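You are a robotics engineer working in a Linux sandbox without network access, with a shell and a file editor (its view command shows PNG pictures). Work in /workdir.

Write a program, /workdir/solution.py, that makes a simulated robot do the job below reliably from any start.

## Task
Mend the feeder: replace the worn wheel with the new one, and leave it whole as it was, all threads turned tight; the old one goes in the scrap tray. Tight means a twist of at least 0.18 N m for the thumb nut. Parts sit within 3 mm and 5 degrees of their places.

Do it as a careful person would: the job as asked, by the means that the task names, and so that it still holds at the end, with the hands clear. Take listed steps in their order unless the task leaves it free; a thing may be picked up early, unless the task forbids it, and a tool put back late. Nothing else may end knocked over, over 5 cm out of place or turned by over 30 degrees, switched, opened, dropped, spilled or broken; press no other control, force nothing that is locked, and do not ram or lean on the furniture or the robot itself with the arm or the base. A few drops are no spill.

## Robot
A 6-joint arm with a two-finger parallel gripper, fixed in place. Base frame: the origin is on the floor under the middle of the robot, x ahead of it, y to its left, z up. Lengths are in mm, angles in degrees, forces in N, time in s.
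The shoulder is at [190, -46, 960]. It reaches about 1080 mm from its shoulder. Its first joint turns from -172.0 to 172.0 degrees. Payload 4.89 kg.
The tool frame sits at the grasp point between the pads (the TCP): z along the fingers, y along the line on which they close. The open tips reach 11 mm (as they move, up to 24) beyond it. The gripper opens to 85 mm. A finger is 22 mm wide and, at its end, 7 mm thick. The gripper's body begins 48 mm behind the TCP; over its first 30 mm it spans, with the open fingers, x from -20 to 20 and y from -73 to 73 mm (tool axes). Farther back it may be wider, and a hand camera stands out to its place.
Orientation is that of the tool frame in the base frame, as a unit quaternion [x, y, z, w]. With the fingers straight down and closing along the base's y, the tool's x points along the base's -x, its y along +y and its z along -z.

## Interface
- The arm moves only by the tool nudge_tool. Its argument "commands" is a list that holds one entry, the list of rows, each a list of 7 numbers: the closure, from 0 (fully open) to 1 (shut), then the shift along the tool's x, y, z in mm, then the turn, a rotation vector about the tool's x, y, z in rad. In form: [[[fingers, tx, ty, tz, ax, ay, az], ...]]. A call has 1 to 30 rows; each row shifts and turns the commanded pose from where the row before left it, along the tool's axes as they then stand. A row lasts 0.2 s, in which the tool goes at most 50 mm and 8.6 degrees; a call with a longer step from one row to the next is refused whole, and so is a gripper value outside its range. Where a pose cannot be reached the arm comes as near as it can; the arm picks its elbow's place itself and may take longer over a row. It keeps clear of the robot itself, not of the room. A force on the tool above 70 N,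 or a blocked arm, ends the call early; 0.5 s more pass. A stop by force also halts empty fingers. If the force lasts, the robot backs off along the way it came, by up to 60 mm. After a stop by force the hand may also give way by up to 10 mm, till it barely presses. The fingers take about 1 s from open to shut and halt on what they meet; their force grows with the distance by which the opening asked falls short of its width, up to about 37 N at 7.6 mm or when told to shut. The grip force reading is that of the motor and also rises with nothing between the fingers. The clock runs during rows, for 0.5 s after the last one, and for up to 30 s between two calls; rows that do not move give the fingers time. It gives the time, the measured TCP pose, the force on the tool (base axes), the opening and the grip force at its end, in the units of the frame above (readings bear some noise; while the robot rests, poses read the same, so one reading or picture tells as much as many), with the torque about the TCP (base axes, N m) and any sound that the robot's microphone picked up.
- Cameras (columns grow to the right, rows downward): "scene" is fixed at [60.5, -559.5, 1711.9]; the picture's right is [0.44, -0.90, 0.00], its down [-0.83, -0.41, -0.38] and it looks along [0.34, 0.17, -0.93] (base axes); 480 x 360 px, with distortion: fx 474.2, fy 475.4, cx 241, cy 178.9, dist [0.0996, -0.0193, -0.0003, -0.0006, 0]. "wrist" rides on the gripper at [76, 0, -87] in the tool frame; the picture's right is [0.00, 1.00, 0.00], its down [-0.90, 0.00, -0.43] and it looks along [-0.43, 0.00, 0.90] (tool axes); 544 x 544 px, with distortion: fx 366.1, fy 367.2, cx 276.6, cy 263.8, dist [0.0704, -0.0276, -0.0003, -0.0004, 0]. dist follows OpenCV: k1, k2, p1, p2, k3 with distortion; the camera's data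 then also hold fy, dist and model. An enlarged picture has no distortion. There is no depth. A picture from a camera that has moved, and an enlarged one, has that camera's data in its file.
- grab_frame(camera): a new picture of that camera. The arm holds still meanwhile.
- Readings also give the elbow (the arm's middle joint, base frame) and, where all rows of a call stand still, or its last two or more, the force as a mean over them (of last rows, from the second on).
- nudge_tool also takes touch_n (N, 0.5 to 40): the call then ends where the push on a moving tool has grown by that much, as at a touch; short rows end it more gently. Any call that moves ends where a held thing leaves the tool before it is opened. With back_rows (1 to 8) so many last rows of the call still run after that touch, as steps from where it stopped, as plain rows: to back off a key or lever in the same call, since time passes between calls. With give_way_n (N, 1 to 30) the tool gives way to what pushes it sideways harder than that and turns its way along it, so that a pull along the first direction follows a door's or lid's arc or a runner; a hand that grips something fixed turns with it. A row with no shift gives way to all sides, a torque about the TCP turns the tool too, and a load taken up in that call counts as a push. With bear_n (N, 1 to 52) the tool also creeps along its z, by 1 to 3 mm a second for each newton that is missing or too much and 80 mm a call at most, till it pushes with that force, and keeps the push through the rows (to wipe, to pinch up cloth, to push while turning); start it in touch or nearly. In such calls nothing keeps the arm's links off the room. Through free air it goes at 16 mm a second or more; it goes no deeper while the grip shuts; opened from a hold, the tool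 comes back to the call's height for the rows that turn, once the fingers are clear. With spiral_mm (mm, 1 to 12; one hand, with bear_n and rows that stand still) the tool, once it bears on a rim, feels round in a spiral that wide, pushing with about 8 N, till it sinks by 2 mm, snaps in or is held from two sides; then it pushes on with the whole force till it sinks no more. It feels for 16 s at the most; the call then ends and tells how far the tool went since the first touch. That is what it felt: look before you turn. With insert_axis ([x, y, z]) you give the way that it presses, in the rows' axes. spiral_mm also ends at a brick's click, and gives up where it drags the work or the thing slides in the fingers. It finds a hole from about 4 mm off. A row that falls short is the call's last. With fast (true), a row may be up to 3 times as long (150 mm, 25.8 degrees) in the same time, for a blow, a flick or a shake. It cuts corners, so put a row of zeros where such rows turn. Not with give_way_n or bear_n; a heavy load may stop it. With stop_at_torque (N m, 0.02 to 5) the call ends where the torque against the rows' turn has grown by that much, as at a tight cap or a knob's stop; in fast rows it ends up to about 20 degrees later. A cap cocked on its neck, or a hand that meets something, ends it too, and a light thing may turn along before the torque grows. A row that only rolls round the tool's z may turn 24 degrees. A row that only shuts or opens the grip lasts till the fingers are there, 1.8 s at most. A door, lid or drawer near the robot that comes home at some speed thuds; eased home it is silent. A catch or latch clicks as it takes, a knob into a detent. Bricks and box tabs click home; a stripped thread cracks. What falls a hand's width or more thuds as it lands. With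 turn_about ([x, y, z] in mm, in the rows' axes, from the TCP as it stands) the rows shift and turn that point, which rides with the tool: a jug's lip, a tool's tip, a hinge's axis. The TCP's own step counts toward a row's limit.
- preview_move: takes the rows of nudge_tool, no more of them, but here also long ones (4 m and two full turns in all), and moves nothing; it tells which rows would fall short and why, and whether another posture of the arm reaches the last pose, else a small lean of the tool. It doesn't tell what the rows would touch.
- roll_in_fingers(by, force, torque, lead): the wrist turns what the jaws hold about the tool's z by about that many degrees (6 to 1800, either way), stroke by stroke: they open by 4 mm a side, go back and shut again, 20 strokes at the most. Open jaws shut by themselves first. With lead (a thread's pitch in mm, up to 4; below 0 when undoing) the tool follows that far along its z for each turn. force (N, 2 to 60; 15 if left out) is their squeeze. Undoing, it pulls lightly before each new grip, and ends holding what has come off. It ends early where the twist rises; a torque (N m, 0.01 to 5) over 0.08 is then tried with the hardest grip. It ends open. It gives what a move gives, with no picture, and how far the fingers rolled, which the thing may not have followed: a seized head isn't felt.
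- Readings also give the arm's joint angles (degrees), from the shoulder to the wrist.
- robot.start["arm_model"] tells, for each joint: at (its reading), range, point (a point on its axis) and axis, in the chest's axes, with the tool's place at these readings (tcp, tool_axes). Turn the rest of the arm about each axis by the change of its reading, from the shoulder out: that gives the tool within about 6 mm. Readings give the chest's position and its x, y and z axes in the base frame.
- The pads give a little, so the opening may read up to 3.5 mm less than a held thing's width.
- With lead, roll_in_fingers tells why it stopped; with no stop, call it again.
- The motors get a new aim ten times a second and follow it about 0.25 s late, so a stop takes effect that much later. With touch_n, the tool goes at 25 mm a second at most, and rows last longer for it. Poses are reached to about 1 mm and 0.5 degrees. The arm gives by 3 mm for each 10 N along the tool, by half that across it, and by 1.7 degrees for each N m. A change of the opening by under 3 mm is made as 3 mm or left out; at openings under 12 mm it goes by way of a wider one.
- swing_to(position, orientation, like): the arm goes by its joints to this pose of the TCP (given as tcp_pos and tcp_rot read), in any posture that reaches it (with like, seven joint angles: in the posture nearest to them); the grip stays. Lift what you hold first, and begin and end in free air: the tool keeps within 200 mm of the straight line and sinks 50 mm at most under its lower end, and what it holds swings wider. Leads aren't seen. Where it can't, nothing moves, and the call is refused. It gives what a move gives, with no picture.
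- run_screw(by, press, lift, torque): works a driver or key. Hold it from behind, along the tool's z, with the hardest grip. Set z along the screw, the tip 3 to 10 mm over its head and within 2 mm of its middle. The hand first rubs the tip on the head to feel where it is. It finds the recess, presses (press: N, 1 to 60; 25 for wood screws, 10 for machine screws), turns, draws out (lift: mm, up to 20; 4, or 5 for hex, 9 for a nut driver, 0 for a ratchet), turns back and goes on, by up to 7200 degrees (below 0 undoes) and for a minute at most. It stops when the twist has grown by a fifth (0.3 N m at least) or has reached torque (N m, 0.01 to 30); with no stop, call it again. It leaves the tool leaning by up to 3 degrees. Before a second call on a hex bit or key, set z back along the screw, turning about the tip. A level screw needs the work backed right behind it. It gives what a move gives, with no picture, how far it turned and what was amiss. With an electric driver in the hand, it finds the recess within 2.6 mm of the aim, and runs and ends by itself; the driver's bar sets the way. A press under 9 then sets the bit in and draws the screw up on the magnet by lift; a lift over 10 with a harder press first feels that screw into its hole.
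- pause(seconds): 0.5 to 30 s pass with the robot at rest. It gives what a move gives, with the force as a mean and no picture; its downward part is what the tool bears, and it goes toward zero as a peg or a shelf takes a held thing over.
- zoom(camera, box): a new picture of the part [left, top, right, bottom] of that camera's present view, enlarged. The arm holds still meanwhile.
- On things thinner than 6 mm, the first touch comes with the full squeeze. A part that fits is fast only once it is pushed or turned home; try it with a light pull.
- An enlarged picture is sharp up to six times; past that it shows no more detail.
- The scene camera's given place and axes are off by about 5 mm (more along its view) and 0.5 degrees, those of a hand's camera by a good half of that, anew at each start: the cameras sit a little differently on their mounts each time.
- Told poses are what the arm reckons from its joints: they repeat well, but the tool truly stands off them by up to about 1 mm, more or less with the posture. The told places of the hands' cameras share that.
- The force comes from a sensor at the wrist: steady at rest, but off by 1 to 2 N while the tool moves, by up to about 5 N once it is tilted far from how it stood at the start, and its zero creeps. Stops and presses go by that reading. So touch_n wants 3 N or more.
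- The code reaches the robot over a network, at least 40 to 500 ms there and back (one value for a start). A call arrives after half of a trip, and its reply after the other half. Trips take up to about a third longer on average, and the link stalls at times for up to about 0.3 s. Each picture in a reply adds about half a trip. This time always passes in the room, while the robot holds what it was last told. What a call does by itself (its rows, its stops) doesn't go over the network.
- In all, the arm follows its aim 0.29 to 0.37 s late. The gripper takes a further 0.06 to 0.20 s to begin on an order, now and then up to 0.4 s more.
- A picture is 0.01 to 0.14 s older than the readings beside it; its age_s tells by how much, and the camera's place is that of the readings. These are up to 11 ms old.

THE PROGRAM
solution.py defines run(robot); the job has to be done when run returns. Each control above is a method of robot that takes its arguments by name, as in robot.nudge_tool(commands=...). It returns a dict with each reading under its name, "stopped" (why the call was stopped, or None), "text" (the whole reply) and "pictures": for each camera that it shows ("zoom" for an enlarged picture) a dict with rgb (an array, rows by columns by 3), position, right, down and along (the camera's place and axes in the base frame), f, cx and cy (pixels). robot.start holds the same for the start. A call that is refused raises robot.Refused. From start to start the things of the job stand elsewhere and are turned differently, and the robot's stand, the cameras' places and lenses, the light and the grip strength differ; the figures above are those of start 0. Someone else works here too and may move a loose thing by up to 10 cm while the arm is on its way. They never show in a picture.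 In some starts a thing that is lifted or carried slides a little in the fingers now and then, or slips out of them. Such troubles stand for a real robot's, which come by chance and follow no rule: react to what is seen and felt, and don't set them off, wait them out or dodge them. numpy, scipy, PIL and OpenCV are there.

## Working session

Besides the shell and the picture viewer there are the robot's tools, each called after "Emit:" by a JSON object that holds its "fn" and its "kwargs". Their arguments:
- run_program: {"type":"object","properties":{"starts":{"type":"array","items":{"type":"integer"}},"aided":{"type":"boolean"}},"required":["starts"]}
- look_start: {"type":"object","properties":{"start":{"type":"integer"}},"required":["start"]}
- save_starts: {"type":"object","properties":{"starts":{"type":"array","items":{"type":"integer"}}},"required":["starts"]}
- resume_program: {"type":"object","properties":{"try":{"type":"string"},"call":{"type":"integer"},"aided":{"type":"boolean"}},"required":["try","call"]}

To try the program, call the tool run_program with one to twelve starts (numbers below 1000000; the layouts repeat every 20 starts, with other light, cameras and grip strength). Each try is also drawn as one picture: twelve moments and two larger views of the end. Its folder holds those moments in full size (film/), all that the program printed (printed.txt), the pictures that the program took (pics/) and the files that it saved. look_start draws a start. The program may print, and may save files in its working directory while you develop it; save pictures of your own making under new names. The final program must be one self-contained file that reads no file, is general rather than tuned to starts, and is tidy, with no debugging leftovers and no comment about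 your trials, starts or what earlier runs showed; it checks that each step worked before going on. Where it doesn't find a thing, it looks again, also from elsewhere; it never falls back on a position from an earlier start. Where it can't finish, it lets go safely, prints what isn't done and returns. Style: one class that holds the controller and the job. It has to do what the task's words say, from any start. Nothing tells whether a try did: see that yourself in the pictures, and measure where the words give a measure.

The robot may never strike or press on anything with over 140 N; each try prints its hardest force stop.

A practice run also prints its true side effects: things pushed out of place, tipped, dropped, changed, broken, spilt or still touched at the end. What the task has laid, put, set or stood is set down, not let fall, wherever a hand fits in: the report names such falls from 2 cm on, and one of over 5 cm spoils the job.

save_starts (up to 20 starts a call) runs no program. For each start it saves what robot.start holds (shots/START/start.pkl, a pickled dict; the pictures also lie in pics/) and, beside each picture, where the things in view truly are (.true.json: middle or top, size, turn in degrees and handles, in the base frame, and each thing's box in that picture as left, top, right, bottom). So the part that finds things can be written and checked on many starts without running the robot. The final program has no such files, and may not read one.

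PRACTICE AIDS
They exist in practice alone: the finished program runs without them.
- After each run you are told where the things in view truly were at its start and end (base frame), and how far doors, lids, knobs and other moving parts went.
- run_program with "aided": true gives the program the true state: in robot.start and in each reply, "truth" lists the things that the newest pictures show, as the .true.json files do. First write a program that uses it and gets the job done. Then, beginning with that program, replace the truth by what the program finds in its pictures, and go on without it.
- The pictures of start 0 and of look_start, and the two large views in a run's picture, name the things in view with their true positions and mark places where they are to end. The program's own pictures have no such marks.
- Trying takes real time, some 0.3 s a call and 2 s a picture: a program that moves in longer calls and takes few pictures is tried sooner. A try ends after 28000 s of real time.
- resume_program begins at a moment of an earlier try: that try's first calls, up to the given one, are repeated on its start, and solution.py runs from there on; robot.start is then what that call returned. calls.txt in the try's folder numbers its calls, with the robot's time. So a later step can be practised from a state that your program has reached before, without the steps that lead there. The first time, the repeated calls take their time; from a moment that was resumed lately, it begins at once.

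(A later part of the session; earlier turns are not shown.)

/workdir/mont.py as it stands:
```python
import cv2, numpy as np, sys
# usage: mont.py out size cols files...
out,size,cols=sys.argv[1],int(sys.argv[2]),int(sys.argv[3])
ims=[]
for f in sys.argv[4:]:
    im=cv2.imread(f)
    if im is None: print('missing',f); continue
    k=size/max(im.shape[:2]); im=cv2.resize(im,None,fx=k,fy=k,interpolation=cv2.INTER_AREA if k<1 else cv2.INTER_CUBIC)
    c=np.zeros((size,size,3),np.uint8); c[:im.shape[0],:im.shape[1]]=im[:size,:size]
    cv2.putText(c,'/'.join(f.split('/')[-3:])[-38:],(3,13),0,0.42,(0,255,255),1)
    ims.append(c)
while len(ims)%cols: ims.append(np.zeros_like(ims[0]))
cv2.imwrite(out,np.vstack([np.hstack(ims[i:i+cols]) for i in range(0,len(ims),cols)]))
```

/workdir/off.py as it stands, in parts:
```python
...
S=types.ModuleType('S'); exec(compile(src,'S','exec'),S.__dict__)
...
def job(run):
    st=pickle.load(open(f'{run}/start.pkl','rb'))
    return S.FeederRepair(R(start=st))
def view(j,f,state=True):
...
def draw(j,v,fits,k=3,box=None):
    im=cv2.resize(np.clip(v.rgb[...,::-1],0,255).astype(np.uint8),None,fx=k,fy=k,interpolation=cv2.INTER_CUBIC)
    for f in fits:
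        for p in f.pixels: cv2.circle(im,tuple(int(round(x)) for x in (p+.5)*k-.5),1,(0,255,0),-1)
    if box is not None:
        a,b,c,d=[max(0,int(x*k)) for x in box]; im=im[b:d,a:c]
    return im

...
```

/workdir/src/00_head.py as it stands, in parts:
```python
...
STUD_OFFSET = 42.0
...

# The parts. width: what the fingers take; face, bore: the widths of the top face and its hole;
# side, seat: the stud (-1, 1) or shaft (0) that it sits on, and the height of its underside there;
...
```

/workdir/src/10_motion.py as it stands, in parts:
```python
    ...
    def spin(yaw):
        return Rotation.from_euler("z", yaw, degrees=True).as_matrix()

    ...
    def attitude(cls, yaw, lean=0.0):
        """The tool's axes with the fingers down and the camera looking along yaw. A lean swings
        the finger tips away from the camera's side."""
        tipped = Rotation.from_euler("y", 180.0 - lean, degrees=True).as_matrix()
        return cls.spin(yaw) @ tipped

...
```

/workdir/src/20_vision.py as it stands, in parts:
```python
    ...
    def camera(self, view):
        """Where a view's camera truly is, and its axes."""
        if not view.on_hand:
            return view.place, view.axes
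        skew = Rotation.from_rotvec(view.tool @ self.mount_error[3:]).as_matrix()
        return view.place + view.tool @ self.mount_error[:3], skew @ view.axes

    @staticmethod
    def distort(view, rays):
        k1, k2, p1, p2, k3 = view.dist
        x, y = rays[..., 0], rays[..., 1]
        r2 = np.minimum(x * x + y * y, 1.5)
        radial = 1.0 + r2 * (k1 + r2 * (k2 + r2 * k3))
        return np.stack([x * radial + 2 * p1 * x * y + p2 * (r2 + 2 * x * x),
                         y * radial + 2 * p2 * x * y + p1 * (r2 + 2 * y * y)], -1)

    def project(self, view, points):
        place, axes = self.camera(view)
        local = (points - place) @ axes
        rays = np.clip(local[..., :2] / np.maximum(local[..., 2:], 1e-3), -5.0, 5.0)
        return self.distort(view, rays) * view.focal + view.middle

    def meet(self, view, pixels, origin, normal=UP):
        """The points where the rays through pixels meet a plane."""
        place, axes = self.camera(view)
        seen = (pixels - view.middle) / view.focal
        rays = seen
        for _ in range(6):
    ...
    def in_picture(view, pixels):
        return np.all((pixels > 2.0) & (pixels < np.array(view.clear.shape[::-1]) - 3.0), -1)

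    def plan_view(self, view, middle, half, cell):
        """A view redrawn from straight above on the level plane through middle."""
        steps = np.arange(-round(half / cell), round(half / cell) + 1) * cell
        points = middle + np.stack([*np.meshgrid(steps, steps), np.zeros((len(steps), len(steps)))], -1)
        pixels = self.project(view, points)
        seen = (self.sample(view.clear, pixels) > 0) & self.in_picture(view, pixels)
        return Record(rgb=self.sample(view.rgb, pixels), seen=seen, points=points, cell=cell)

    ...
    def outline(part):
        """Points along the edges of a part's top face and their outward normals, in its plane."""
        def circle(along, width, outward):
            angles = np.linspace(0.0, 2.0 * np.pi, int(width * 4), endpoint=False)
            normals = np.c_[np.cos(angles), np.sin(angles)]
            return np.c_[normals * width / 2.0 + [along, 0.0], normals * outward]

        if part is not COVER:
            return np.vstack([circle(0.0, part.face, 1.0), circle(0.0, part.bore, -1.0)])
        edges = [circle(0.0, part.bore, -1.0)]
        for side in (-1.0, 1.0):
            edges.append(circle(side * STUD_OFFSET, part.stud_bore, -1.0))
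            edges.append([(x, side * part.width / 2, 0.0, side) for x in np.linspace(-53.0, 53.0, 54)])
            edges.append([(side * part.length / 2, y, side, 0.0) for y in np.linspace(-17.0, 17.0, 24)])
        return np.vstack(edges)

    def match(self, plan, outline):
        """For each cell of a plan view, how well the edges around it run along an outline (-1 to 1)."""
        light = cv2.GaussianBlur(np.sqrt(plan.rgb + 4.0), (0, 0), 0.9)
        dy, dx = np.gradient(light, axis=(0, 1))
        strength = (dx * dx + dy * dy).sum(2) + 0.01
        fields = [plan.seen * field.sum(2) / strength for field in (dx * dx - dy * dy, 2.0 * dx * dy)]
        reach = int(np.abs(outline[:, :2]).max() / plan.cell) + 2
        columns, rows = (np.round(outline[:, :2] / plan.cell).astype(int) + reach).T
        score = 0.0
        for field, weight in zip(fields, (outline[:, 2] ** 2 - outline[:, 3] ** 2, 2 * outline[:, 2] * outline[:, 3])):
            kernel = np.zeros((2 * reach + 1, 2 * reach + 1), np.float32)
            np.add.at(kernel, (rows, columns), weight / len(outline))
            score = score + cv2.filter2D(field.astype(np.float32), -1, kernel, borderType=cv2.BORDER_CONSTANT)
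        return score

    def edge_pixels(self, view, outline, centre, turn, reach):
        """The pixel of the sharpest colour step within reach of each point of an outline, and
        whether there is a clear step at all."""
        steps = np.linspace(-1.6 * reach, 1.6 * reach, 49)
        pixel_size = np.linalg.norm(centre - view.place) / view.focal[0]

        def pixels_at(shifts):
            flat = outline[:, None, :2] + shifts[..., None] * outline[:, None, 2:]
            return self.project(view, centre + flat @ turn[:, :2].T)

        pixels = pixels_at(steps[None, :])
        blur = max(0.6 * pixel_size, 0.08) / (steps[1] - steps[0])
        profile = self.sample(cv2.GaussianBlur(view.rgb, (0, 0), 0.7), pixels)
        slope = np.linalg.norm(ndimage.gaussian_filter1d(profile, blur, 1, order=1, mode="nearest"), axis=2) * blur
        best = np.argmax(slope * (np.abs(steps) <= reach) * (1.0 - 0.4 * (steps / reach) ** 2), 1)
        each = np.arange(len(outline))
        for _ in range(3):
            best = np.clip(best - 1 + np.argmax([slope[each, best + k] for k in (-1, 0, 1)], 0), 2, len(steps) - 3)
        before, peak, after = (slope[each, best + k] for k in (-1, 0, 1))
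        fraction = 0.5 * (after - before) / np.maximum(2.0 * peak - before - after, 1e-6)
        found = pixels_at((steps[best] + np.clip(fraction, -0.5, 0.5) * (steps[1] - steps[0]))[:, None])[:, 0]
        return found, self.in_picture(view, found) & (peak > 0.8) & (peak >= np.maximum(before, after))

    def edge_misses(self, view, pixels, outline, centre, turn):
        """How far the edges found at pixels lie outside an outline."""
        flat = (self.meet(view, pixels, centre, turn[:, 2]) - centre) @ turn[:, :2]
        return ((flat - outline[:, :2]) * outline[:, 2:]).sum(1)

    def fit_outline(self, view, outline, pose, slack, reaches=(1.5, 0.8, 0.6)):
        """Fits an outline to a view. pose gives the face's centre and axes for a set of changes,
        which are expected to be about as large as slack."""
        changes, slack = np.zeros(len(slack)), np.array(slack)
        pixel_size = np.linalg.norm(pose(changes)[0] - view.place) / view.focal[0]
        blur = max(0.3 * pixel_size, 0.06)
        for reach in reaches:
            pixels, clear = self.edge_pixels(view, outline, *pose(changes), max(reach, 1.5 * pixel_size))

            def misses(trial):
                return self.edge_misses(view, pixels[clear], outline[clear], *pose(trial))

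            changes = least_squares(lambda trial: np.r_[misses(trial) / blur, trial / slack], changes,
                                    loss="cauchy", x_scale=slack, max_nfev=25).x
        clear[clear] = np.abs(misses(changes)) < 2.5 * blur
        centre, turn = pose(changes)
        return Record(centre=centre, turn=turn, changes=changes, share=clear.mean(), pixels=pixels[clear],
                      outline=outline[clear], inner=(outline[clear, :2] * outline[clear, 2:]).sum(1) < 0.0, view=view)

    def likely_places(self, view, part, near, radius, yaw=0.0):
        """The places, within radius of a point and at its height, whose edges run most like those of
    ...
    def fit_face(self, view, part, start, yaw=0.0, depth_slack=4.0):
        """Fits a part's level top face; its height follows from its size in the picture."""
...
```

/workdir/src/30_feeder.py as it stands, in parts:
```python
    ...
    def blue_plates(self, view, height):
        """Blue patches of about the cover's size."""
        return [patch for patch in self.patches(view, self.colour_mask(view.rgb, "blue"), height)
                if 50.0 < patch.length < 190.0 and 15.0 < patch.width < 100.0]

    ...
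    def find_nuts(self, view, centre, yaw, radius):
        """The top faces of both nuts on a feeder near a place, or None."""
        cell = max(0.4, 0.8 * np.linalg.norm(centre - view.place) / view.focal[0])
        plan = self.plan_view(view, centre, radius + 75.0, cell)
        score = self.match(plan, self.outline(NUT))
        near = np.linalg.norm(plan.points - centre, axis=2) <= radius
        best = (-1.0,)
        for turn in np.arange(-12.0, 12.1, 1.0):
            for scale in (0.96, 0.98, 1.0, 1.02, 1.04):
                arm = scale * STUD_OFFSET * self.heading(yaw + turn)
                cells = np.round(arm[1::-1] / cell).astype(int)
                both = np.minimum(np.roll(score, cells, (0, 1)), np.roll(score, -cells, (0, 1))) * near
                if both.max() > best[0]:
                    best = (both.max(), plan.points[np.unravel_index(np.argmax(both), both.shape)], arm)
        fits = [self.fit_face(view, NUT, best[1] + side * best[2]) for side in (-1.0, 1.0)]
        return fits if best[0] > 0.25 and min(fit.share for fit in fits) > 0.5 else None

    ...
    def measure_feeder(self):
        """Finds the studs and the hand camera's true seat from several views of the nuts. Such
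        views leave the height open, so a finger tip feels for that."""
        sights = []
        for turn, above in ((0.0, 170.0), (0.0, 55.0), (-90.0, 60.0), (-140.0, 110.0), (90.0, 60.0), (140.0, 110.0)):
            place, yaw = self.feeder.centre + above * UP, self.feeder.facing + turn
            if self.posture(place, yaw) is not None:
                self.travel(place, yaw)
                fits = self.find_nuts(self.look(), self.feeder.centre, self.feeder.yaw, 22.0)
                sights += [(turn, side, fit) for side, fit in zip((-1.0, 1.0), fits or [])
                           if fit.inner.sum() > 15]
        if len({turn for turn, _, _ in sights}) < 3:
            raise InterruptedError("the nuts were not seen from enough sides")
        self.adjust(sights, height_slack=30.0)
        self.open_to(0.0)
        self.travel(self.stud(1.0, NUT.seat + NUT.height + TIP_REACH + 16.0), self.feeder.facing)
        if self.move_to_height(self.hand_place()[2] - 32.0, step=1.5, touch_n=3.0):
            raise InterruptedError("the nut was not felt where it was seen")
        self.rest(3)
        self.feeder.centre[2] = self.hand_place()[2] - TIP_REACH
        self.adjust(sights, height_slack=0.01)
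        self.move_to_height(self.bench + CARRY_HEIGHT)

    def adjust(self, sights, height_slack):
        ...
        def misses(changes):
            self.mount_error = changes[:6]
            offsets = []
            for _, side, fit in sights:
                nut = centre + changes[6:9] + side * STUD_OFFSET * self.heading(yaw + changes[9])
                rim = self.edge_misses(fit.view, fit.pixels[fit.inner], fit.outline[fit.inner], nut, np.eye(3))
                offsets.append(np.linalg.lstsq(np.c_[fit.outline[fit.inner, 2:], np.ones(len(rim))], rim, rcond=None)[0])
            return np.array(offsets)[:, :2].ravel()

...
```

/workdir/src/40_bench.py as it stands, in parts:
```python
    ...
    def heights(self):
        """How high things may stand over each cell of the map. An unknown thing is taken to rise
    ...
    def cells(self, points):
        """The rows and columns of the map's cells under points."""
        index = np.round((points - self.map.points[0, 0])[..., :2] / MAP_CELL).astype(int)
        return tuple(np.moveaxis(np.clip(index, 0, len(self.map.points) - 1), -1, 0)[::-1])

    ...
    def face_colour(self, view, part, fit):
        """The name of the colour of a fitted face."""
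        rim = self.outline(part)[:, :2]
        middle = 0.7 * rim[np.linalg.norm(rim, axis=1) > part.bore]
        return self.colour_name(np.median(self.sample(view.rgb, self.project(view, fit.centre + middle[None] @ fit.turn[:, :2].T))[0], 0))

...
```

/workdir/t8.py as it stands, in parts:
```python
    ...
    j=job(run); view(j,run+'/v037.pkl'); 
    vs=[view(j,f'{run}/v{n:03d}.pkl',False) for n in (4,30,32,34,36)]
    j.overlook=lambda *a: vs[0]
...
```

```bash
cd /workdir; grep '#' runs/014_start1/log.txt | cut -c1-190 | sed 's/array//g; s/np.float64//g'
```

```text
   # measure_feeder (([579.86, 354.9 , 853.8 ]), (-180.11), ([ 1.5 , -0.21, -0.51]), ([-0.51, -0.25,  0.01]))
   # sightings ('new wheel', [([632.51, 298.86, 755.8 ])])
   # sightings ('new wheel', [([631.36, 298.1 , 755.8 ])])
   # sightings ('new wheel', [([632.29, 298.77, 755.8 ])])
   # sightings ('new wheel', [([632.2 , 299.16, 755.8 ])])
   # sightings ('new wheel', [([632.17, 299.35, 755.8 ])])
   # inspect ('new wheel', ([632.17, 299.35, 755.8 ]), (([0.04, 0.16, 0.  ]), (0.61), (0.81)))
   # note_hold ('right thumb nut', ([ 0.06,  0.  , 12.  ]), (0.12))
   # check_hold ('right thumb nut', (2.11), ([-0.97,  0.04, 13.76]), (-0.15))
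   # note_hold ('left thumb nut', ([ 0.26,  0.  , 12.3 ]), (0.02))
   # check_hold ('left thumb nut', (2.16), ([-1.02,  0.04, 13.99]), (0.15))
   # note_hold ('cover', ([-0.33, -0.  , 16.  ]), (0.1))
   # check_hold ('cover', (1.42), ([-0.98, -0.1 , 17.1 ]), (-0.37))
   # note_hold ('spacer bush', ([-0.16,  0.  , 14.1 ]), (0.15))
   # check_hold ('spacer bush', (0.55), ([-0.6 ,  0.04, 14.17]), (-0.22))
   # note_hold ('worn wheel', ([-0.24,  0.  , 14.1 ]), (-0.08))
   # check_hold ('worn wheel', (0.1), ([-0.25,  0.03, 14.1 ]), (-0.29))
   # sightings ('worn wheel', [([498.12, 220.69, 755.8 ])])
   # inspect ('worn wheel', ([498.12, 220.69, 755.8 ]), (([-0.16,  0.56,  0.  ]), (4.34), (0.82)))
   # sightings ('new wheel', [([632.57, 299.05, 755.8 ])])
   # inspect ('new wheel', ([632.57, 299.05, 755.8 ]), (([ 0.01, -0.1 ,  0.  ]), (0.55), (0.83)))
   # inspect ('new wheel', ([632.58, 298.94, 755.8 ]), (([-0.43,  0.17,  0.  ]), (0.32), (0.7)))
   # note_hold ('new wheel', ([-0.28,  0.  , 14.4 ]), (0.21))
   # check_hold ('new wheel', (0.49), ([ 0.08,  0.05, 14.15]), (0.03))
   # check_hold ('new wheel', (0.15), ([-0.01,  0.04, 14.26]), (0.02))
   # inspect ('new wheel', ([579.86, 354.9 , 816.8 ]), (([-0.27, -0.16,  0.  ]), (0.28), (0.82)))
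   # sightings ('spacer bush', [([539.27, 454.53, 752.8 ])])
   # inspect ('spacer bush', ([539.27, 454.53, 752.8 ]), (([0.01, 0.38, 0.  ]), (0.46), (0.66)))
   # inspect ('spacer bush', ([539.28, 454.91, 752.8 ]), (([ 0.06, -0.22,  0.  ]), (0.17), (0.67)))
   # note_hold ('spacer bush', ([ 0.92, -0.  , 13.4 ]), (-0.04))
   # check_hold ('spacer bush', (0.52), ([ 0.55,  0.05, 13.57]), (-0.42))
   # check_hold ('spacer bush', (0.12), ([ 0.48,  0.04, 13.63]), (-0.35))
   # inspect ('spacer bush', ([579.86, 354.9 , 829.8 ]), (([0.17, 0.16, 0.  ]), (0.32), (0.73)))
   # sightings ('cover', [([389.28, 344.84, 747.8 ])])
   # inspect ('cover', ([389.28, 344.84, 747.8 ]), (([0.13, 0.3 , 0.  ]), (-1.63), (0.8)))
   # inspect ('cover', ([389.41, 345.13, 747.8 ]), (([-0.27, -0.64,  0.  ]), (-0.98), (0.81)))
   # note_hold ('cover', ([ 0.03, -0.  , 16.4 ]), (-0.1))
   # check_hold ('cover', (1.17), ([-0.73, -0.08, 17.21]), (-0.31))
   # check_hold ('cover', (0.34), ([-0.62, -0.04, 16.94]), (-0.14))
   # inspect ('cover', ([579.86, 354.9 , 838.8 ]), (([-0.76,  0.36,  0.  ]), (-1.1), (0.72)))
   # sightings ('right thumb nut', [([620.62, 253.22, 754.8 ])])
   # inspect ('right thumb nut', ([620.62, 253.22, 754.8 ]), None)
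   # sightings ('right thumb nut', [([507.3 , 350.95, 754.8 ])])
   # inspect ('right thumb nut', ([507.3 , 350.95, 754.8 ]), None)
   # sightings ('right thumb nut', [])
   # sightings ('right thumb nut', [([620.19, 253.06, 754.8 ])])
   # inspect ('right thumb nut', ([620.19, 253.06, 754.8 ]), None)
   # sightings ('right thumb nut', [([620.21, 254.23, 754.8 ]), ([512.09, 355.59, 754.8 ])])
   # inspect ('right thumb nut', ([620.21, 254.23, 754.8 ]), None)
   # inspect ('right thumb nut', ([512.09, 355.59, 754.8 ]), None)
   # sightings ('right thumb nut', [([651.46, 352.3 , 754.8 ])])
   # inspect ('right thumb nut', ([651.46, 352.3 , 754.8 ]), None)
   # sightings ('right thumb nut', [])
   # sightings ('right thumb nut', [([619.68, 253.76, 754.8 ])])
   # inspect ('right thumb nut', ([619.68, 253.76, 754.8 ]), None)
   # sightings ('right thumb nut', [([502.49, 353.89, 754.8 ]), ([111.15, 428.86, 754.8 ])])
   # inspect ('right thumb nut', ([502.49, 353.89, 754.8 ]), None)
   # inspect ('right thumb nut', ([111.15, 428.86, 754.8 ]), None)
   # sightings ('right thumb nut', [])
   # sightings ('right thumb nut', [([653.04, 353.97, 754.8 ])])
   # inspect ('right thumb nut', ([653.04, 353.97, 754.8 ]), None)
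   # draw_back 
```

```bash
cd /workdir; grep -n '#\|heard\|left the' runs/014_start15/log.txt | cut -c1-200 | sed 's/array//g; s/np.float64//g' | grep -v 'sightings' | head -60
```

```text
23:   # measure_feeder (([ 455.32, -579.91,  854.2 ]), (89.72), ([ 2.51,  0.55, -4.85]), ([ 0.02,  0.1 , -0.  ]))
45:   # inspect ('new wheel', ([ 312.49, -587.27,  756.2 ]), (([ 0.27, -0.26,  0.  ]), (0.6), (0.84)))
118:   # note_hold ('right thumb nut', ([-0.04,  0.  , 11.6 ]), (0.11))
122:   # check_hold ('right thumb nut', (1.98), ([-1.21, -0.07, 13.18]), (0.15))
203:   # note_hold ('left thumb nut', ([-0.21, -0.  , 11.6 ]), (0.01))
207:   # check_hold ('left thumb nut', (1.97), ([-1.4 , -0.08, 13.16]), (0.01))
223:   # note_hold ('cover', ([ 0.37,  0.  , 15.9 ]), (-0.03))
226:   # check_hold ('cover', (1.45), ([-0.18, -0.23, 17.01]), (-0.67))
246:   # note_hold ('spacer bush', ([-0.02, -0.  , 13.8 ]), (0.03))
249:   # check_hold ('spacer bush', (0.69), ([-0.61, -0.06, 13.66]), (-0.25))
251:261 t482.6 nudg travel<park<put_aside p[554.7, -559.5, 905.4] j7=-28.4 F[-0.8, 0.1, 0.1] Mz0.01 o0.0/23  stopped in row 5: the held thing left the tool; the commande {'heard': 'thud'}
254:   # draw_back 
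261:   # inspect ('spacer bush', ([ 692.91, -676.01,  753.2 ]), (([0.72, 1.04, 0.  ]), (0.77), (0.65)))
266:   # inspect ('spacer bush', ([ 693.63, -674.97,  753.2 ]), (([0.09, 0.13, 0.  ]), (0.69), (0.66)))
274:   # note_hold ('spacer bush', ([-0.06,  0.  , 13.52]), (10.09))
277:   # check_hold ('spacer bush', (0.93), ([ 0.16, -0.06, 12.67]), (10.28))
279:288 t525.9 nudg travel<park<put_aside p[574.5, -573.9, 904.8] j7=50.1 F[-0.6, -0.1, 1.0] Mz0.04 o0.0/26  stopped in row 13: the held thing left the tool; the command {'heard': 'thud'}
282:   # draw_back 
292:   # inspect ('spacer bush', ([ 470.1 , -589.12,  753.2 ]), None)
296:   # inspect ('spacer bush', ([ 626.44, -479.52,  753.2 ]), None)
303:   # inspect ('spacer bush', ([ 488.38, -645.79,  753.2 ]), None)
313:   # inspect ('spacer bush', ([ 478.08, -589.01,  753.2 ]), None)
323:   # inspect ('spacer bush', ([ 477.3, -572.7,  753.2]), None)
336:   # inspect ('spacer bush', ([ 482.53, -389.84,  753.2 ]), None)
343:   # inspect ('spacer bush', ([ 441.46, -617.55,  753.2 ]), None)
346:   # draw_back 
```

```bash
cd /workdir; grep -n 'zoom' runs/014_start1/log.txt | awk '{print $1,$4}' | cut -d: -f2 | tr '\n' ';' | sed 's/look_closely<//g' | cut -c1-2500; echo; grep 'zoom' runs/014_start15/log.txt | awk '{print $1}' | tr '\n' ' '
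```

```text
53 inspect<find<survey;118 check_hold<park<put_aside;191 check_hold<park<put_aside;216 check_hold<park<put_aside;240 check_hold<park<put_aside;263 check_hold<scrap;283 inspect<find<scrap;291 inspect<find<pick_up;296 inspect<pick_up<refit;307 check_hold<put_on<refit;312 check_hold<put_on<refit;325 inspect<on_its_seat<refit;334 inspect<find<pick_up;339 inspect<pick_up<refit;348 check_hold<put_on<refit;353 check_hold<put_on<refit;361 inspect<on_its_seat<refit;370 inspect<find<pick_up;375 inspect<pick_up<refit;382 check_hold<put_on<refit;387 check_hold<put_on<refit;397 inspect<on_its_seat<refit;405 inspect<find<pick_up;413 inspect<find<pick_up;424 inspect<find<pick_up;432 inspect<find<pick_up;437 inspect<find<pick_up;445 inspect<find<pick_up;456 inspect<find<pick_up;464 inspect<find<pick_up;469 inspect<find<pick_up;480 inspect<find<pick_up;

53 129 215 235 259 271 276 286 301 306 314 325 336 350 358 
```

```bash
cd /workdir; python3 mont.py m.png 320 5 runs/014_start1/v{118,216,240,263,283,296,307,325,339,361,375,397,405}.jpg runs/014_start15/v{306,301}.jpg
```

```text
(no output)
```

View /workdir/m.png

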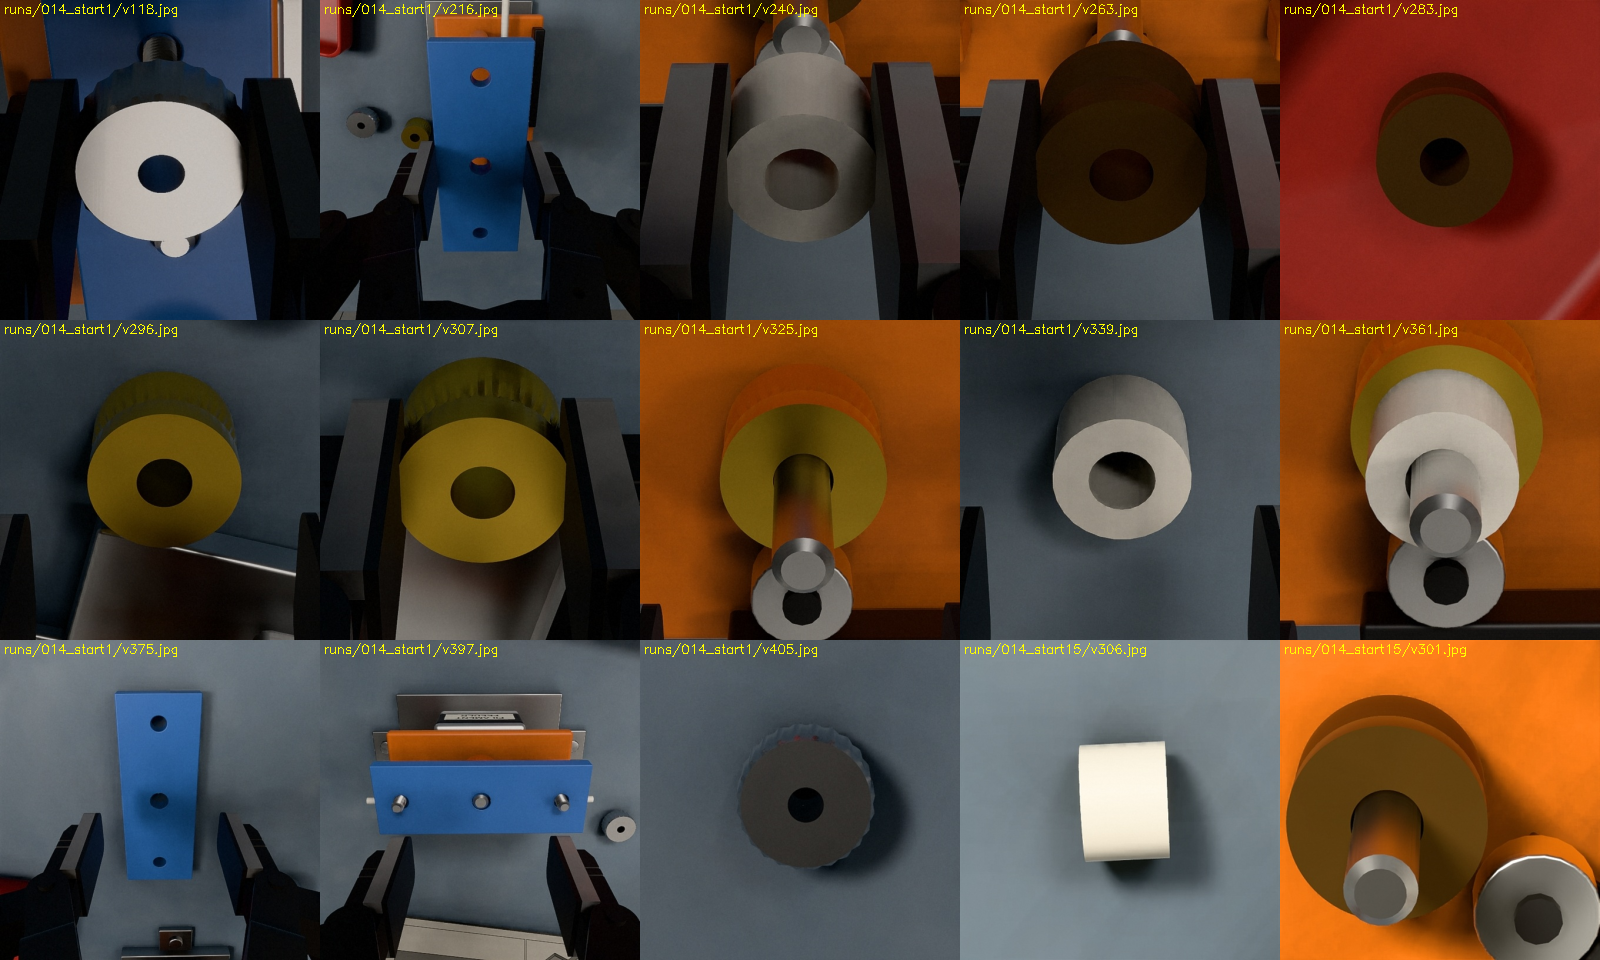

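```bash
cd /workdir; cat > t9.py <<'E'
from off import *
def meas(run,n,part,h,near=None):
    j=job(run); v=view(j,f'{run}/v{n:03d}.pkl')
    if h is None: c=v.tcp+v.tool@j.hold.offset; turn=v.tool@j.attitude(0,j.hold.lean).T; h=c[2]
    else: h+=j.bench; turn=np.eye(3)
    c0=j.meet(v,np.array(v.rgb.shape[:2])/2.,h*S.UP)
    if part is S.COVER:
        yaw=j.blue_plates(v,h)[0].yaw; st=j.blue_plates(v,h)[0].centre; turn=j.spin(yaw)
    else: st=j.likely_places(v,part,c0,12)[0]; yaw=0
    ft=j.fit_face(v,part,st,yaw,0.001); ol=j.outline(part)
    px,ok=j.edge_pixels(v,ol,ft.centre,ft.turn,0.7); mi=j.edge_misses(v,px,ol,ft.centre,ft.turn)
    inner=(ol[:,:2]*ol[:,2:]).sum(1)<0
    if part is S.COVER:
        hole=(np.abs(ol[:,1])<6)&(np.abs(ol[:,0])<50)
        G={'mid':hole&(abs(ol[:,0])<10),'h-':hole&(ol[:,0]<-10),'h+':hole&(ol[:,0]>10),'s+':~hole&(ol[:,3]==1),'s-':~hole&(ol[:,3]==-1),'e+':~hole&(ol[:,2]==1),'e-':~hole&(ol[:,2]==-1)}
    else: G={'out':~inner,'in':inner}
    print(n,part.name,v.rgb.shape[0],round(ft.share,2),{k:np.percentile(mi[g&ok],[15,50,85]).round(2).tolist()+[round(ok[g].mean(),2).item()] for k,g in G.items()})
r='runs/014_start1'
for n in (405,424,432,456): meas(r,n,S.NUT,15)
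for n in (118,191): meas(r,n,S.NUT,None)
meas(r,283,S.WORN_WHEEL,20)
for n in (53,291,296): meas(r,n,S.NEW_WHEEL,16)
meas(r,325,S.NEW_WHEEL,77)
for n in (334,339): meas(r,n,S.BUSH,13)
for n in (370,375): meas(r,n,S.COVER,8)
meas(r,397,S.COVER,99); meas(r,216,S.COVER,None)
r='runs/014_start15'
for n in (129,215): meas(r,n,S.NUT,None)
meas(r,53,S.NEW_WHEEL,16); meas(r,276,S.BUSH,13);meas(r,235,S.COVER,None)
E
python3 t9.py
```

```text
405 right thumb nut 544 0.52 {'out': [-0.2, -0.0, 0.34, 1.0], 'in': [-0.26, -0.1, 0.04, 1.0]}
424 right thumb nut 544 0.56 {'out': [-0.13, -0.01, 0.37, 1.0], 'in': [-0.28, -0.1, 0.05, 1.0]}
432 right thumb nut 544 0.53 {'out': [-0.14, 0.01, 0.39, 1.0], 'in': [-0.26, -0.1, 0.06, 1.0]}
456 right thumb nut 544 0.56 {'out': [-0.13, 0.01, 0.35, 1.0], 'in': [-0.26, -0.1, 0.03, 1.0]}
118 right thumb nut 544 0.46 {'out': [-0.4, -0.19, -0.02, 0.94], 'in': [-0.26, -0.06, 0.11, 1.0]}
191 right thumb nut 544 0.44 {'out': [-0.43, -0.2, -0.02, 1.0], 'in': [-0.27, -0.07, 0.13, 1.0]}
283 worn wheel 544 0.87 {'out': [0.01, 0.02, 0.03, 1.0], 'in': [0.13, 0.15, 0.16, 1.0]}
53 new wheel 544 0.87 {'out': [0.02, 0.03, 0.05, 1.0], 'in': [0.14, 0.15, 0.17, 1.0]}
291 new wheel 544 0.86 {'out': [0.02, 0.03, 0.04, 1.0], 'in': [0.13, 0.15, 0.17, 1.0]}
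296 new wheel 544 0.77 {'out': [0.02, 0.03, 0.05, 1.0], 'in': [0.14, 0.16, 0.17, 1.0]}
325 new wheel 544 0.83 {'out': [0.01, 0.02, 0.03, 0.98], 'in': [0.11, 0.14, 0.23, 1.0]}
334 spacer bush 544 0.67 {'out': [0.0, 0.02, 0.05, 1.0], 'in': [0.16, 0.18, 0.19, 1.0]}
339 spacer bush 544 0.69 {'out': [-0.0, 0.02, 0.04, 1.0], 'in': [0.15, 0.18, 0.19, 1.0]}
370 cover 544 0.5 {'mid': [-0.55, -0.29, -0.09, 0.89], 'h-': [-0.46, -0.06, 0.26, 1.0], 'h+': [-0.37, -0.13, 0.13, 1.0], 's+': [-0.4, -0.38, -0.36, 1.0], 's-': [-0.09, -0.05, -0.02, 1.0], 'e+': [-0.06, -0.02, 0.0, 1.0], 'e-': [-0.58, -0.57, -0.55, 0.67]}
375 cover 544 0.51 {'mid': [-0.64, -0.38, -0.04, 1.0], 'h-': [-0.2, -0.05, 0.02, 1.0], 'h+': [-0.64, -0.1, 0.38, 1.0], 's+': [-0.08, -0.04, 0.01, 1.0], 's-': [-0.55, -0.4, -0.27, 0.98], 'e+': [-0.71, -0.65, -0.64, 1.0], 'e-': [-0.17, -0.11, -0.05, 1.0]}
397 cover 544 0.41 {'mid': [-0.46, -0.28, 0.4, 0.94], 'h-': [0.06, 0.25, 0.72, 0.9], 'h+': [-0.35, -0.16, 0.1, 0.77], 's+': [-0.39, -0.34, -0.28, 1.0], 's-': [-0.1, -0.05, 0.02, 1.0], 'e+': [-0.02, 0.02, 0.07, 1.0], 'e-': [-0.62, -0.58, -0.56, 0.46]}
216 cover 544 0.18 {'mid': [-0.28, -0.01, 0.36, 0.44], 'h-': [-0.8, -0.31, 0.42, 0.3], 'h+': [-0.47, 0.03, 0.44, 0.43], 's+': [-0.29, 0.12, 0.52, 0.67], 's-': [-0.35, -0.03, 0.43, 0.52], 'e+': [-0.43, 0.51, 0.72, 0.79], 'e-': [-0.12, -0.01, 0.14, 0.58]}
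129 right thumb nut 544 0.47 {'out': [-0.33, -0.19, -0.03, 0.93], 'in': [-0.23, -0.07, 0.07, 1.0]}
215 right thumb nut 544 0.46 {'out': [-0.34, -0.2, -0.04, 1.0], 'in': [-0.23, -0.07, 0.07, 1.0]}
53 new wheel 544 0.89 {'out': [0.02, 0.03, 0.04, 1.0], 'in': [0.13, 0.15, 0.17, 1.0]}
276 spacer bush 544 0.8 {'out': [0.03, 0.05, 0.09, 1.0], 'in': [0.13, 0.16, 0.18, 1.0]}
235 cover 544 0.63 {'mid': [-0.48, -0.32, -0.13, 0.94], 'h-': [-0.22, -0.15, 0.06, 1.0], 'h+': [-0.23, -0.09, -0.03, 0.97], 's+': [-0.21, -0.14, -0.03, 0.98], 's-': [-0.39, -0.09, -0.01, 1.0], 'e+': [-0.06, -0.04, -0.0, 1.0], 'e-': [-0.36, -0.28, -0.22, 1.0]}
```

```bash
cd /workdir; python3 - <<'E'
p='src/00_head.py'; s=open(p).read()
old=s[s.index("# The parts."):s.index("TRAY =")]
new='''# The parts. width: what the fingers take; face, bore: the widths of the top face and of its hole;
# rounding: how ill-defined that face's outer edge is; side, seat: the stud (-1, 1) or shaft (0) that
# the part sits on, and the height of its underside there; grip: how far over its top the TCP stands;
# play: by how much the fingers open beyond its width in the feeder.
NUTS = [Record(name=name, colour="grey", length=26.0, width=26.0, height=15.0, face=24.4, bore=6.7, rounding=0.15,
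               side=side, seat=99.0, grip=12.0, play=10.0)
        for name, side in (("right thumb nut", -1), ("left thumb nut", 1))]
NUT = NUTS[0]
COVER = Record(name="cover", colour="blue", length=112.0, width=40.0, height=8.0, face=None, bore=9.6, stud_bore=7.7,
               rounding=0.3, side=0, seat=91.0, grip=16.0, play=12.0)
BUSH = Record(name="spacer bush", colour="grey", length=18.0, width=18.0, height=13.0, face=18.0, bore=8.7,
              rounding=0.0, side=0, seat=77.0, grip=14.0, play=10.0)
WORN_WHEEL, NEW_WHEEL = (Record(name=name, colour=colour, length=24.0, width=24.0, height=16.0, face=24.0, bore=8.7,
                                rounding=0.0, side=0, seat=61.0, grip=14.5, play=6.0)
                         for name, colour in (("worn wheel", "brown"), ("new wheel", "brass")))
'''
s=s.replace(old,new); open(p,'w').write(s)

p='src/20_vision.py'; s=open(p).read()
old=s[s.index("        if part is not COVER:\n            return np.vstack([circle"):s.index("    def match")]
new='''        edges = [circle(0.0, part.bore, -1.0)] if part.bore else []
        if part.face:
            return np.vstack([*edges, circle(0.0, part.face, 1.0)])
        half_length, half_width = (np.array([part.length, part.width]) - part.rounding) / 2.0
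        for side in (-1.0, 1.0):
            edges += [circle(side * STUD_OFFSET, part.stud_bore, -1.0)] if part.bore else []
            edges.append([(x * half_length, side * half_width, 0.0, side) for x in np.linspace(-0.9, 0.9, 40)])
            edges.append([(side * half_length, y * half_width, side, 0.0) for y in np.linspace(-0.85, 0.85, 30)])
        return np.vstack(edges)

'''
s=s.replace(old,new)
old=s[s.index("    def fit_outline"):]
new='''    def fit_outline(self, view, part, pose, slack, reaches=(1.5, 0.8, 0.6)):
        """Fits a part's outline to a view. pose gives the face's centre and axes for a set of changes,
        which are expected to be about as large as slack. The fit's share tells how much was found of
        the outer edge or of the holes' rims, whichever is less."""
        outline, changes, slack = self.outline(part), np.zeros(len(slack)), np.array(slack)
        inner = (outline[:, :2] * outline[:, 2:]).sum(1) < 0.0
        if part is COVER:
            inner = np.abs(outline[:, 0]) < 50.0
            inner &= np.abs(outline[:, 1]) < 10.0
        pixel_size = np.linalg.norm(pose(changes)[0] - view.place) / view.focal[0]
        blur = np.hypot(max(0.25 * pixel_size, 0.06), part.rounding * ~inner)
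        for reach in reaches:
            pixels, clear = self.edge_pixels(view, outline, *pose(changes), max(reach + part.rounding, 2.0 * pixel_size))

            def misses(trial):
                return self.edge_misses(view, pixels[clear], outline[clear], *pose(trial)) / blur[clear]

            changes = least_squares(lambda trial: np.r_[misses(trial), trial / slack], changes,
                                    loss="cauchy", x_scale=slack, max_nfev=25).x
        clear[clear] = np.abs(misses(changes)) < 2.5
        centre, turn = pose(changes)
        return Record(centre=centre, turn=turn, yaw=np.degrees(np.arctan2(turn[1, 0], turn[0, 0])), changes=changes,
                      share=min(clear[edge].mean() for edge in (inner, ~inner) if edge.any()), view=view,
                      rim=outline[clear & inner], rim_pixels=pixels[clear & inner])

    def likely_places(self, view, part, near, radius, yaws=(0.0,)):
        """The places, within radius of a point and at its height, whose edges run most like those of a
        part's level top face at one of the yaws: centre, yaw and score, the best first."""
        cell = max(0.4, radius / 400.0, 0.8 * np.linalg.norm(near - view.place) / view.focal[0])
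        plan = self.plan_view(view, near, radius + part.length, cell)
        outline = self.outline(part).reshape(-1, 2)
        scores = self.match(plan, [(outline @ self.spin(yaw)[:2, :2].T).reshape(-1, 4) for yaw in yaws])
        score = scores.max(0) * (np.linalg.norm(plan.points - near, axis=2) <= radius)
        peaks = np.argwhere((score == ndimage.maximum_filter(score, int(part.width / cell))) & (score > 0.2))
        places = [Record(centre=plan.points[row, column], yaw=yaws[np.argmax(scores[:, row, column])],
                         score=score[row, column]) for row, column in peaks]
        return sorted(places, key=lambda place: -place.score)

    def fit_face(self, view, part, start, yaw=0.0):
        """Fits a part's level top face; its height follows from its size in the picture."""
        ray = start - self.camera(view)[0]

        def pose(changes):
            centre = start + np.r_[changes[:2], 0.0] + changes[2] * ray / ray[2]
            return centre, self.spin(yaw + (0.0 if part.face else changes[3]))

        return self.fit_outline(view, part, pose, [3.0, 3.0, 4.0, 4.0])

'''
s=s.replace(old,new)
old=s[s.index("    def match"):s.index("    def edge_pixels")]
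new='''    @staticmethod
    def match(plan, outlines):
        """For each outline and each cell of a plan view, how well the edges around the cell run along
        the outline (-1 to 1)."""
        light = cv2.GaussianBlur(np.sqrt(plan.rgb + 4.0), (0, 0), 0.9)
        dy, dx = np.gradient(light, axis=(0, 1))
        weight = (plan.seen / ((dx * dx + dy * dy).sum(2) + 0.01)).astype(np.float32)
        fields = [weight * field.sum(2) for field in (dx * dx - dy * dy, 2.0 * dx * dy)]
        scores = np.zeros((len(outlines), *weight.shape), np.float32)
        for score, outline in zip(scores, outlines):
            reach = int(np.abs(outline[:, :2]).max() / plan.cell) + 2
            columns, rows = (np.round(outline[:, :2] / plan.cell).astype(int) + reach).T
            across, along = outline[:, 2], outline[:, 3]
            for field, wanted in zip(fields, (across ** 2 - along ** 2, 2.0 * across * along)):
                kernel = np.zeros((2 * reach + 1, 2 * reach + 1), np.float32)
                np.add.at(kernel, (rows, columns), wanted / len(outline))
                score += cv2.filter2D(field, -1, kernel, borderType=cv2.BORDER_CONSTANT)
        return scores

'''
s=s.replace(old,new)
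s=s.replace('''        inner = (outline[:, :2] * outline[:, 2:]).sum(1) < 0.0
        if part is COVER:
            inner = np.abs(outline[:, 0]) < 50.0
            inner &= np.abs(outline[:, 1]) < 10.0
''','''        inner = np.hypot(outline[:, 0] / part.length, outline[:, 1] / part.width) < 0.44
''')
open(p,'w').write(s)

p='src/30_feeder.py'; s=open(p).read()
s=s.replace("score = self.match(plan, self.outline(NUT))","score = self.match(plan, [self.outline(NUT)])[0]")
s=s.replace("min(fit.share for fit in fits) > 0.5","max(fit.share for fit in fits) > 0.5")
s=s.replace("if fit.inner.sum() > 15]","if len(fit.rim) > 15]")
s=s.replace("""                rim = self.edge_misses(fit.view, fit.pixels[fit.inner], fit.outline[fit.inner], nut, np.eye(3))
                offsets.append(np.linalg.lstsq(np.c_[fit.outline[fit.inner, 2:], np.ones(len(rim))], rim, rcond=None)[0])
""","""                rim = self.edge_misses(fit.view, fit.rim_pixels, fit.rim, nut, np.eye(3))
                offsets.append(np.linalg.lstsq(np.c_[fit.rim[:, 2:], np.ones(len(rim))], rim, rcond=None)[0])
""")
open(p,'w').write(s)
p='off.py'; s=open(p).read(); s=s.replace("f.pixels","f.rim_pixels"); open(p,'w').write(s)
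E
cat > t10.py <<'E'
from off import *
# true vs false candidate scores in wide views
NAME={'thumb nut':S.NUT,'spacer bush':S.BUSH,'new wheel':S.NEW_WHEEL}
out={n:([],[],0) for n in NAME}; miss={n:0 for n in NAME}
for run in sys.argv[1:]:
    j=job(run)
    for f in sorted(glob.glob(run+'/v*.pkl')):
        v=view(j,f)
        if 'overlook' not in v.tag or j.map is None: continue
        tr=v.truth; tr=tr if isinstance(tr,list) else sum(tr.values(),[])
        if f.endswith('031.pkl'): print(tr[:1])
        for n,p in NAME.items():
            T=[np.array(t['middle']) for t in tr if t['name']==n and 'middle' in t and abs(t['middle'][2]-740-p.height/2)<1.2]
            pl=j.likely_places(v,p,np.r_[v.tcp[:2],j.bench+p.height],v.place[2]-j.bench)[:8]
            got=0
            for c in pl:
                if j.heights()[j.cells(c.centre)]>=80: continue
                ft=j.fit_face(v,p,c.centre); ok=any(np.linalg.norm((t-c.centre)[:2])<4 for t in T); got+=ok
                if ok or j.face_colour(v,p,ft)==p.colour: out[n][0 if ok else 1].append((round(float(c.score),2),round(float(ft.share),2)))
            miss[n]+=len(T)-got
for n,(a,b,_) in out.items(): print(n,'miss',miss[n],'\n true',sorted(a),'\n false',len(b),sorted(b)[::-1][:14],sorted(b,key=lambda x:-x[1])[:8])
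E
python3 -c "
import pickle;l=pickle.load(open('runs/014_start1/v404.pkl','rb')) if 0 else None
import glob
l=pickle.load(open(sorted(glob.glob('runs/014_start1/v*.pkl'))[12],'rb')); print(str(l['truth'])[:600])"
```

```text
[{'name': 'new wheel', 'centre': [633.0, 299.0, 748.0], 'size': [24.0, 23.0, 16.0], 'yaw': -77.0, 'tilt': 0, 'foot_top_z': [740.0, 756.0]}, {'name': 'feeder cover', 'centre': [580.0, 355.0, 835.0], 'size': [112.0, 40.0, 8.0], 'yaw': 0.0, 'tilt': 0, 'foot_top_z': [831.0, 839.0]}, {'name': 'thumb nut', 'centre': [538.0, 355.0, 846.0], 'size': [26.0, 25.0, 15.0], 'yaw': 0.0, 'tilt': 0, 'foot_top_z': [839.0, 854.0]}, {'name': 'thumb nut', 'centre': [622.0, 355.0, 846.0], 'size': [26.0, 25.0, 15.0], 'yaw': 0.0, 'tilt': 0, 'foot_top_z': [839.0, 854.0]}, {'name': 'worn wheel', 'centre': [580.0, 355.0
```

```bash
cd /workdir; sed -i "s/t\['middle'\]/t['centre']/g; s/'middle' in t/'centre' in t/; /031.pkl/d" t10.py; python3 t10.py runs/014_start1 runs/014_start15
```

```text
thumb nut miss 51 
 true [(0.37, 0.72), (0.43, 0.8), (0.44, 0.35), (0.48, 0.49), (0.59, 0.62), (0.7, 0.88), (0.71, 0.9), (0.72, 0.95), (0.76, 0.5), (0.81, 0.75), (0.82, 0.46), (0.82, 0.62), (0.82, 0.77), (0.83, 0.46), (0.83, 0.87), (0.84, 0.5), (0.84, 0.54), (0.84, 0.58), (0.85, 0.5), (0.85, 0.54), (0.85, 0.69), (0.85, 0.8), (0.85, 0.86), (0.86, 0.54), (0.86, 0.69), (0.86, 0.77), (0.87, 0.5), (0.87, 0.62), (0.87, 0.74), (0.87, 0.81), (0.88, 0.58), (0.88, 0.58), (0.88, 0.65), (0.88, 0.79), (0.88, 0.81), (0.89, 0.58), (0.9, 0.81), (0.9, 0.84), (0.9, 0.92), (0.92, 0.97), (0.93, 0.88), (0.94, 0.96), (0.95, 0.88), (0.95, 1.0), (0.95, 1.0), (0.95, 1.0), (0.96, 0.81), (0.96, 0.85), (0.96, 0.88), (0.96, 0.96), (0.96, 0.99), (0.96, 1.0), (0.96, 1.0), (0.96, 1.0), (0.96, 1.0), (0.97, 0.94), (0.97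, 1.0), (0.97, 1.0), (0.98, 1.0), (0.98, 1.0), (0.98, 1.0), (0.98, 1.0), (0.98, 1.0), (0.98, 1.0), (0.98, 1.0), (0.98, 1.0), (0.98, 1.0)] 
 false 199 [(0.78, 0.38), (0.77, 0.19), (0.76, 0.41), (0.66, 0.38), (0.66, 0.31), (0.65, 0.49), (0.65, 0.12), (0.63, 0.35), (0.63, 0.15), (0.62, 0.69), (0.62, 0.53), (0.62, 0.35), (0.62, 0.23), (0.62, 0.15)] [(0.49, 1.0), (0.47, 0.99), (0.51, 0.94), (0.48, 0.93), (0.59, 0.87), (0.54, 0.71), (0.62, 0.69), (0.45, 0.62)]
spacer bush miss 0 
 true [(0.42, 1.0), (0.47, 0.99), (0.48, 0.99), (0.54, 0.96), (0.76, 0.91), (0.96, 0.85), (0.97, 0.94), (0.98, 0.79), (0.99, 0.91), (0.99, 0.91), (0.99, 0.96)] 
 false 231 [(0.9, 0.35), (0.86, 0.68), (0.85, 0.62), (0.85, 0.26), (0.83, 0.32), (0.82, 0.62), (0.82, 0.53), (0.81, 0.35), (0.81, 0.35), (0.81, 0.21), (0.8, 0.68), (0.8, 0.35), (0.8, 0.32), (0.79, 0.65)] [(0.63, 0.68), (0.86, 0.68), (0.8, 0.68), (0.59, 0.65), (0.79, 0.65), (0.63, 0.65), (0.82, 0.62), (0.85, 0.62)]
new wheel miss 15 
 true [(0.55, 0.54), (0.82, 0.79), (0.87, 0.81), (0.88, 0.8), (0.89, 0.83), (0.89, 0.83), (0.89, 0.88), (0.91, 0.94), (0.91, 0.97), (0.92, 0.88), (0.93, 0.98), (0.95, 0.72), (0.95, 0.93), (0.95, 0.96), (0.95, 0.97), (0.96, 0.74), (0.96, 0.94), (0.96, 0.94), (0.96, 0.94), (0.96, 0.95), (0.96, 1.0), (0.97, 0.95), (0.97, 0.95), (0.97, 0.95), (0.97, 0.97), (0.97, 1.0), (0.98, 1.0), (0.98, 1.0), (0.98, 1.0), (0.98, 1.0), (0.98, 1.0)] 
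 false 6 [(0.48, 0.47), (0.46, 0.15), (0.45, 0.12), (0.36, 0.16), (0.33, 0.41), (0.31, 0.24)] [(0.48, 0.47), (0.33, 0.41), (0.31, 0.24), (0.36, 0.16), (0.46, 0.15), (0.45, 0.12)]
```

```bash
cd /workdir; cat > t11.py <<'E'
from off import *
ims=[];fal=[]
for run in sys.argv[1:]:
    j=job(run)
    for f in sorted(glob.glob(run+'/v*.pkl')):
        v=view(j,f)
        if 'overlook' not in v.tag or j.map is None: continue
        p=S.NUT
        T=[np.array(t['centre']) for t in v.truth if t['name']=='thumb nut' and abs(t['centre'][2]-740-p.height/2)<1.2]
        pl=j.likely_places(v,p,np.r_[v.tcp[:2],j.bench+p.height],v.place[2]-j.bench)
        def crop(c,txt):
            im=v.rgb[...,::-1].astype(np.uint8).copy(); im[v.clear==0]=im[v.clear==0]//2+[50,0,50]
            im=cv2.copyMakeBorder(im,40,40,40,40,0); x,y=np.clip(j.project(v,c),0,543).astype(int); im=cv2.resize(im[y:y+80,x:x+80],(160,160)); cv2.putText(im,txt,(2,12),0,.4,(0,255,255)); return im
        for t in T:
            k=[i for i,c in enumerate(pl) if np.linalg.norm((t-c.centre)[:2])<4]
            px=j.project(v,t+[0,0,7.5])
            if (not k or k[0]>=8) and j.in_picture(v,px) and v.clear[int(px[1]),int(px[0])]: ims.append(crop(t+[0,0,7.5],f[-7:-4]+str(k)))
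        for c in pl[:8]:
            if j.heights()[j.cells(c.centre)]<80 and not any(np.linalg.norm((t-c.centre)[:2])<4 for t in T):
                ft=j.fit_face(v,p,c.centre)
                if ft.share>.55 and j.face_colour(v,p,ft)=='grey': fal.append(crop(c.centre,f'F {c.score:.2f} {ft.share:.2f} {ft.centre[2]-755:.0f}'))
print(len(ims),len(fal)); ims=(ims[:30]+fal[:10])
while len(ims)%10: ims.append(ims[0]*0)
cv2.imwrite('m.png',np.vstack([np.hstack(ims[i:i+10]) for i in range(0,len(ims),10)]))
E
python3 t11.py runs/014_start1 runs/014_start15
```

```text
0 14
```

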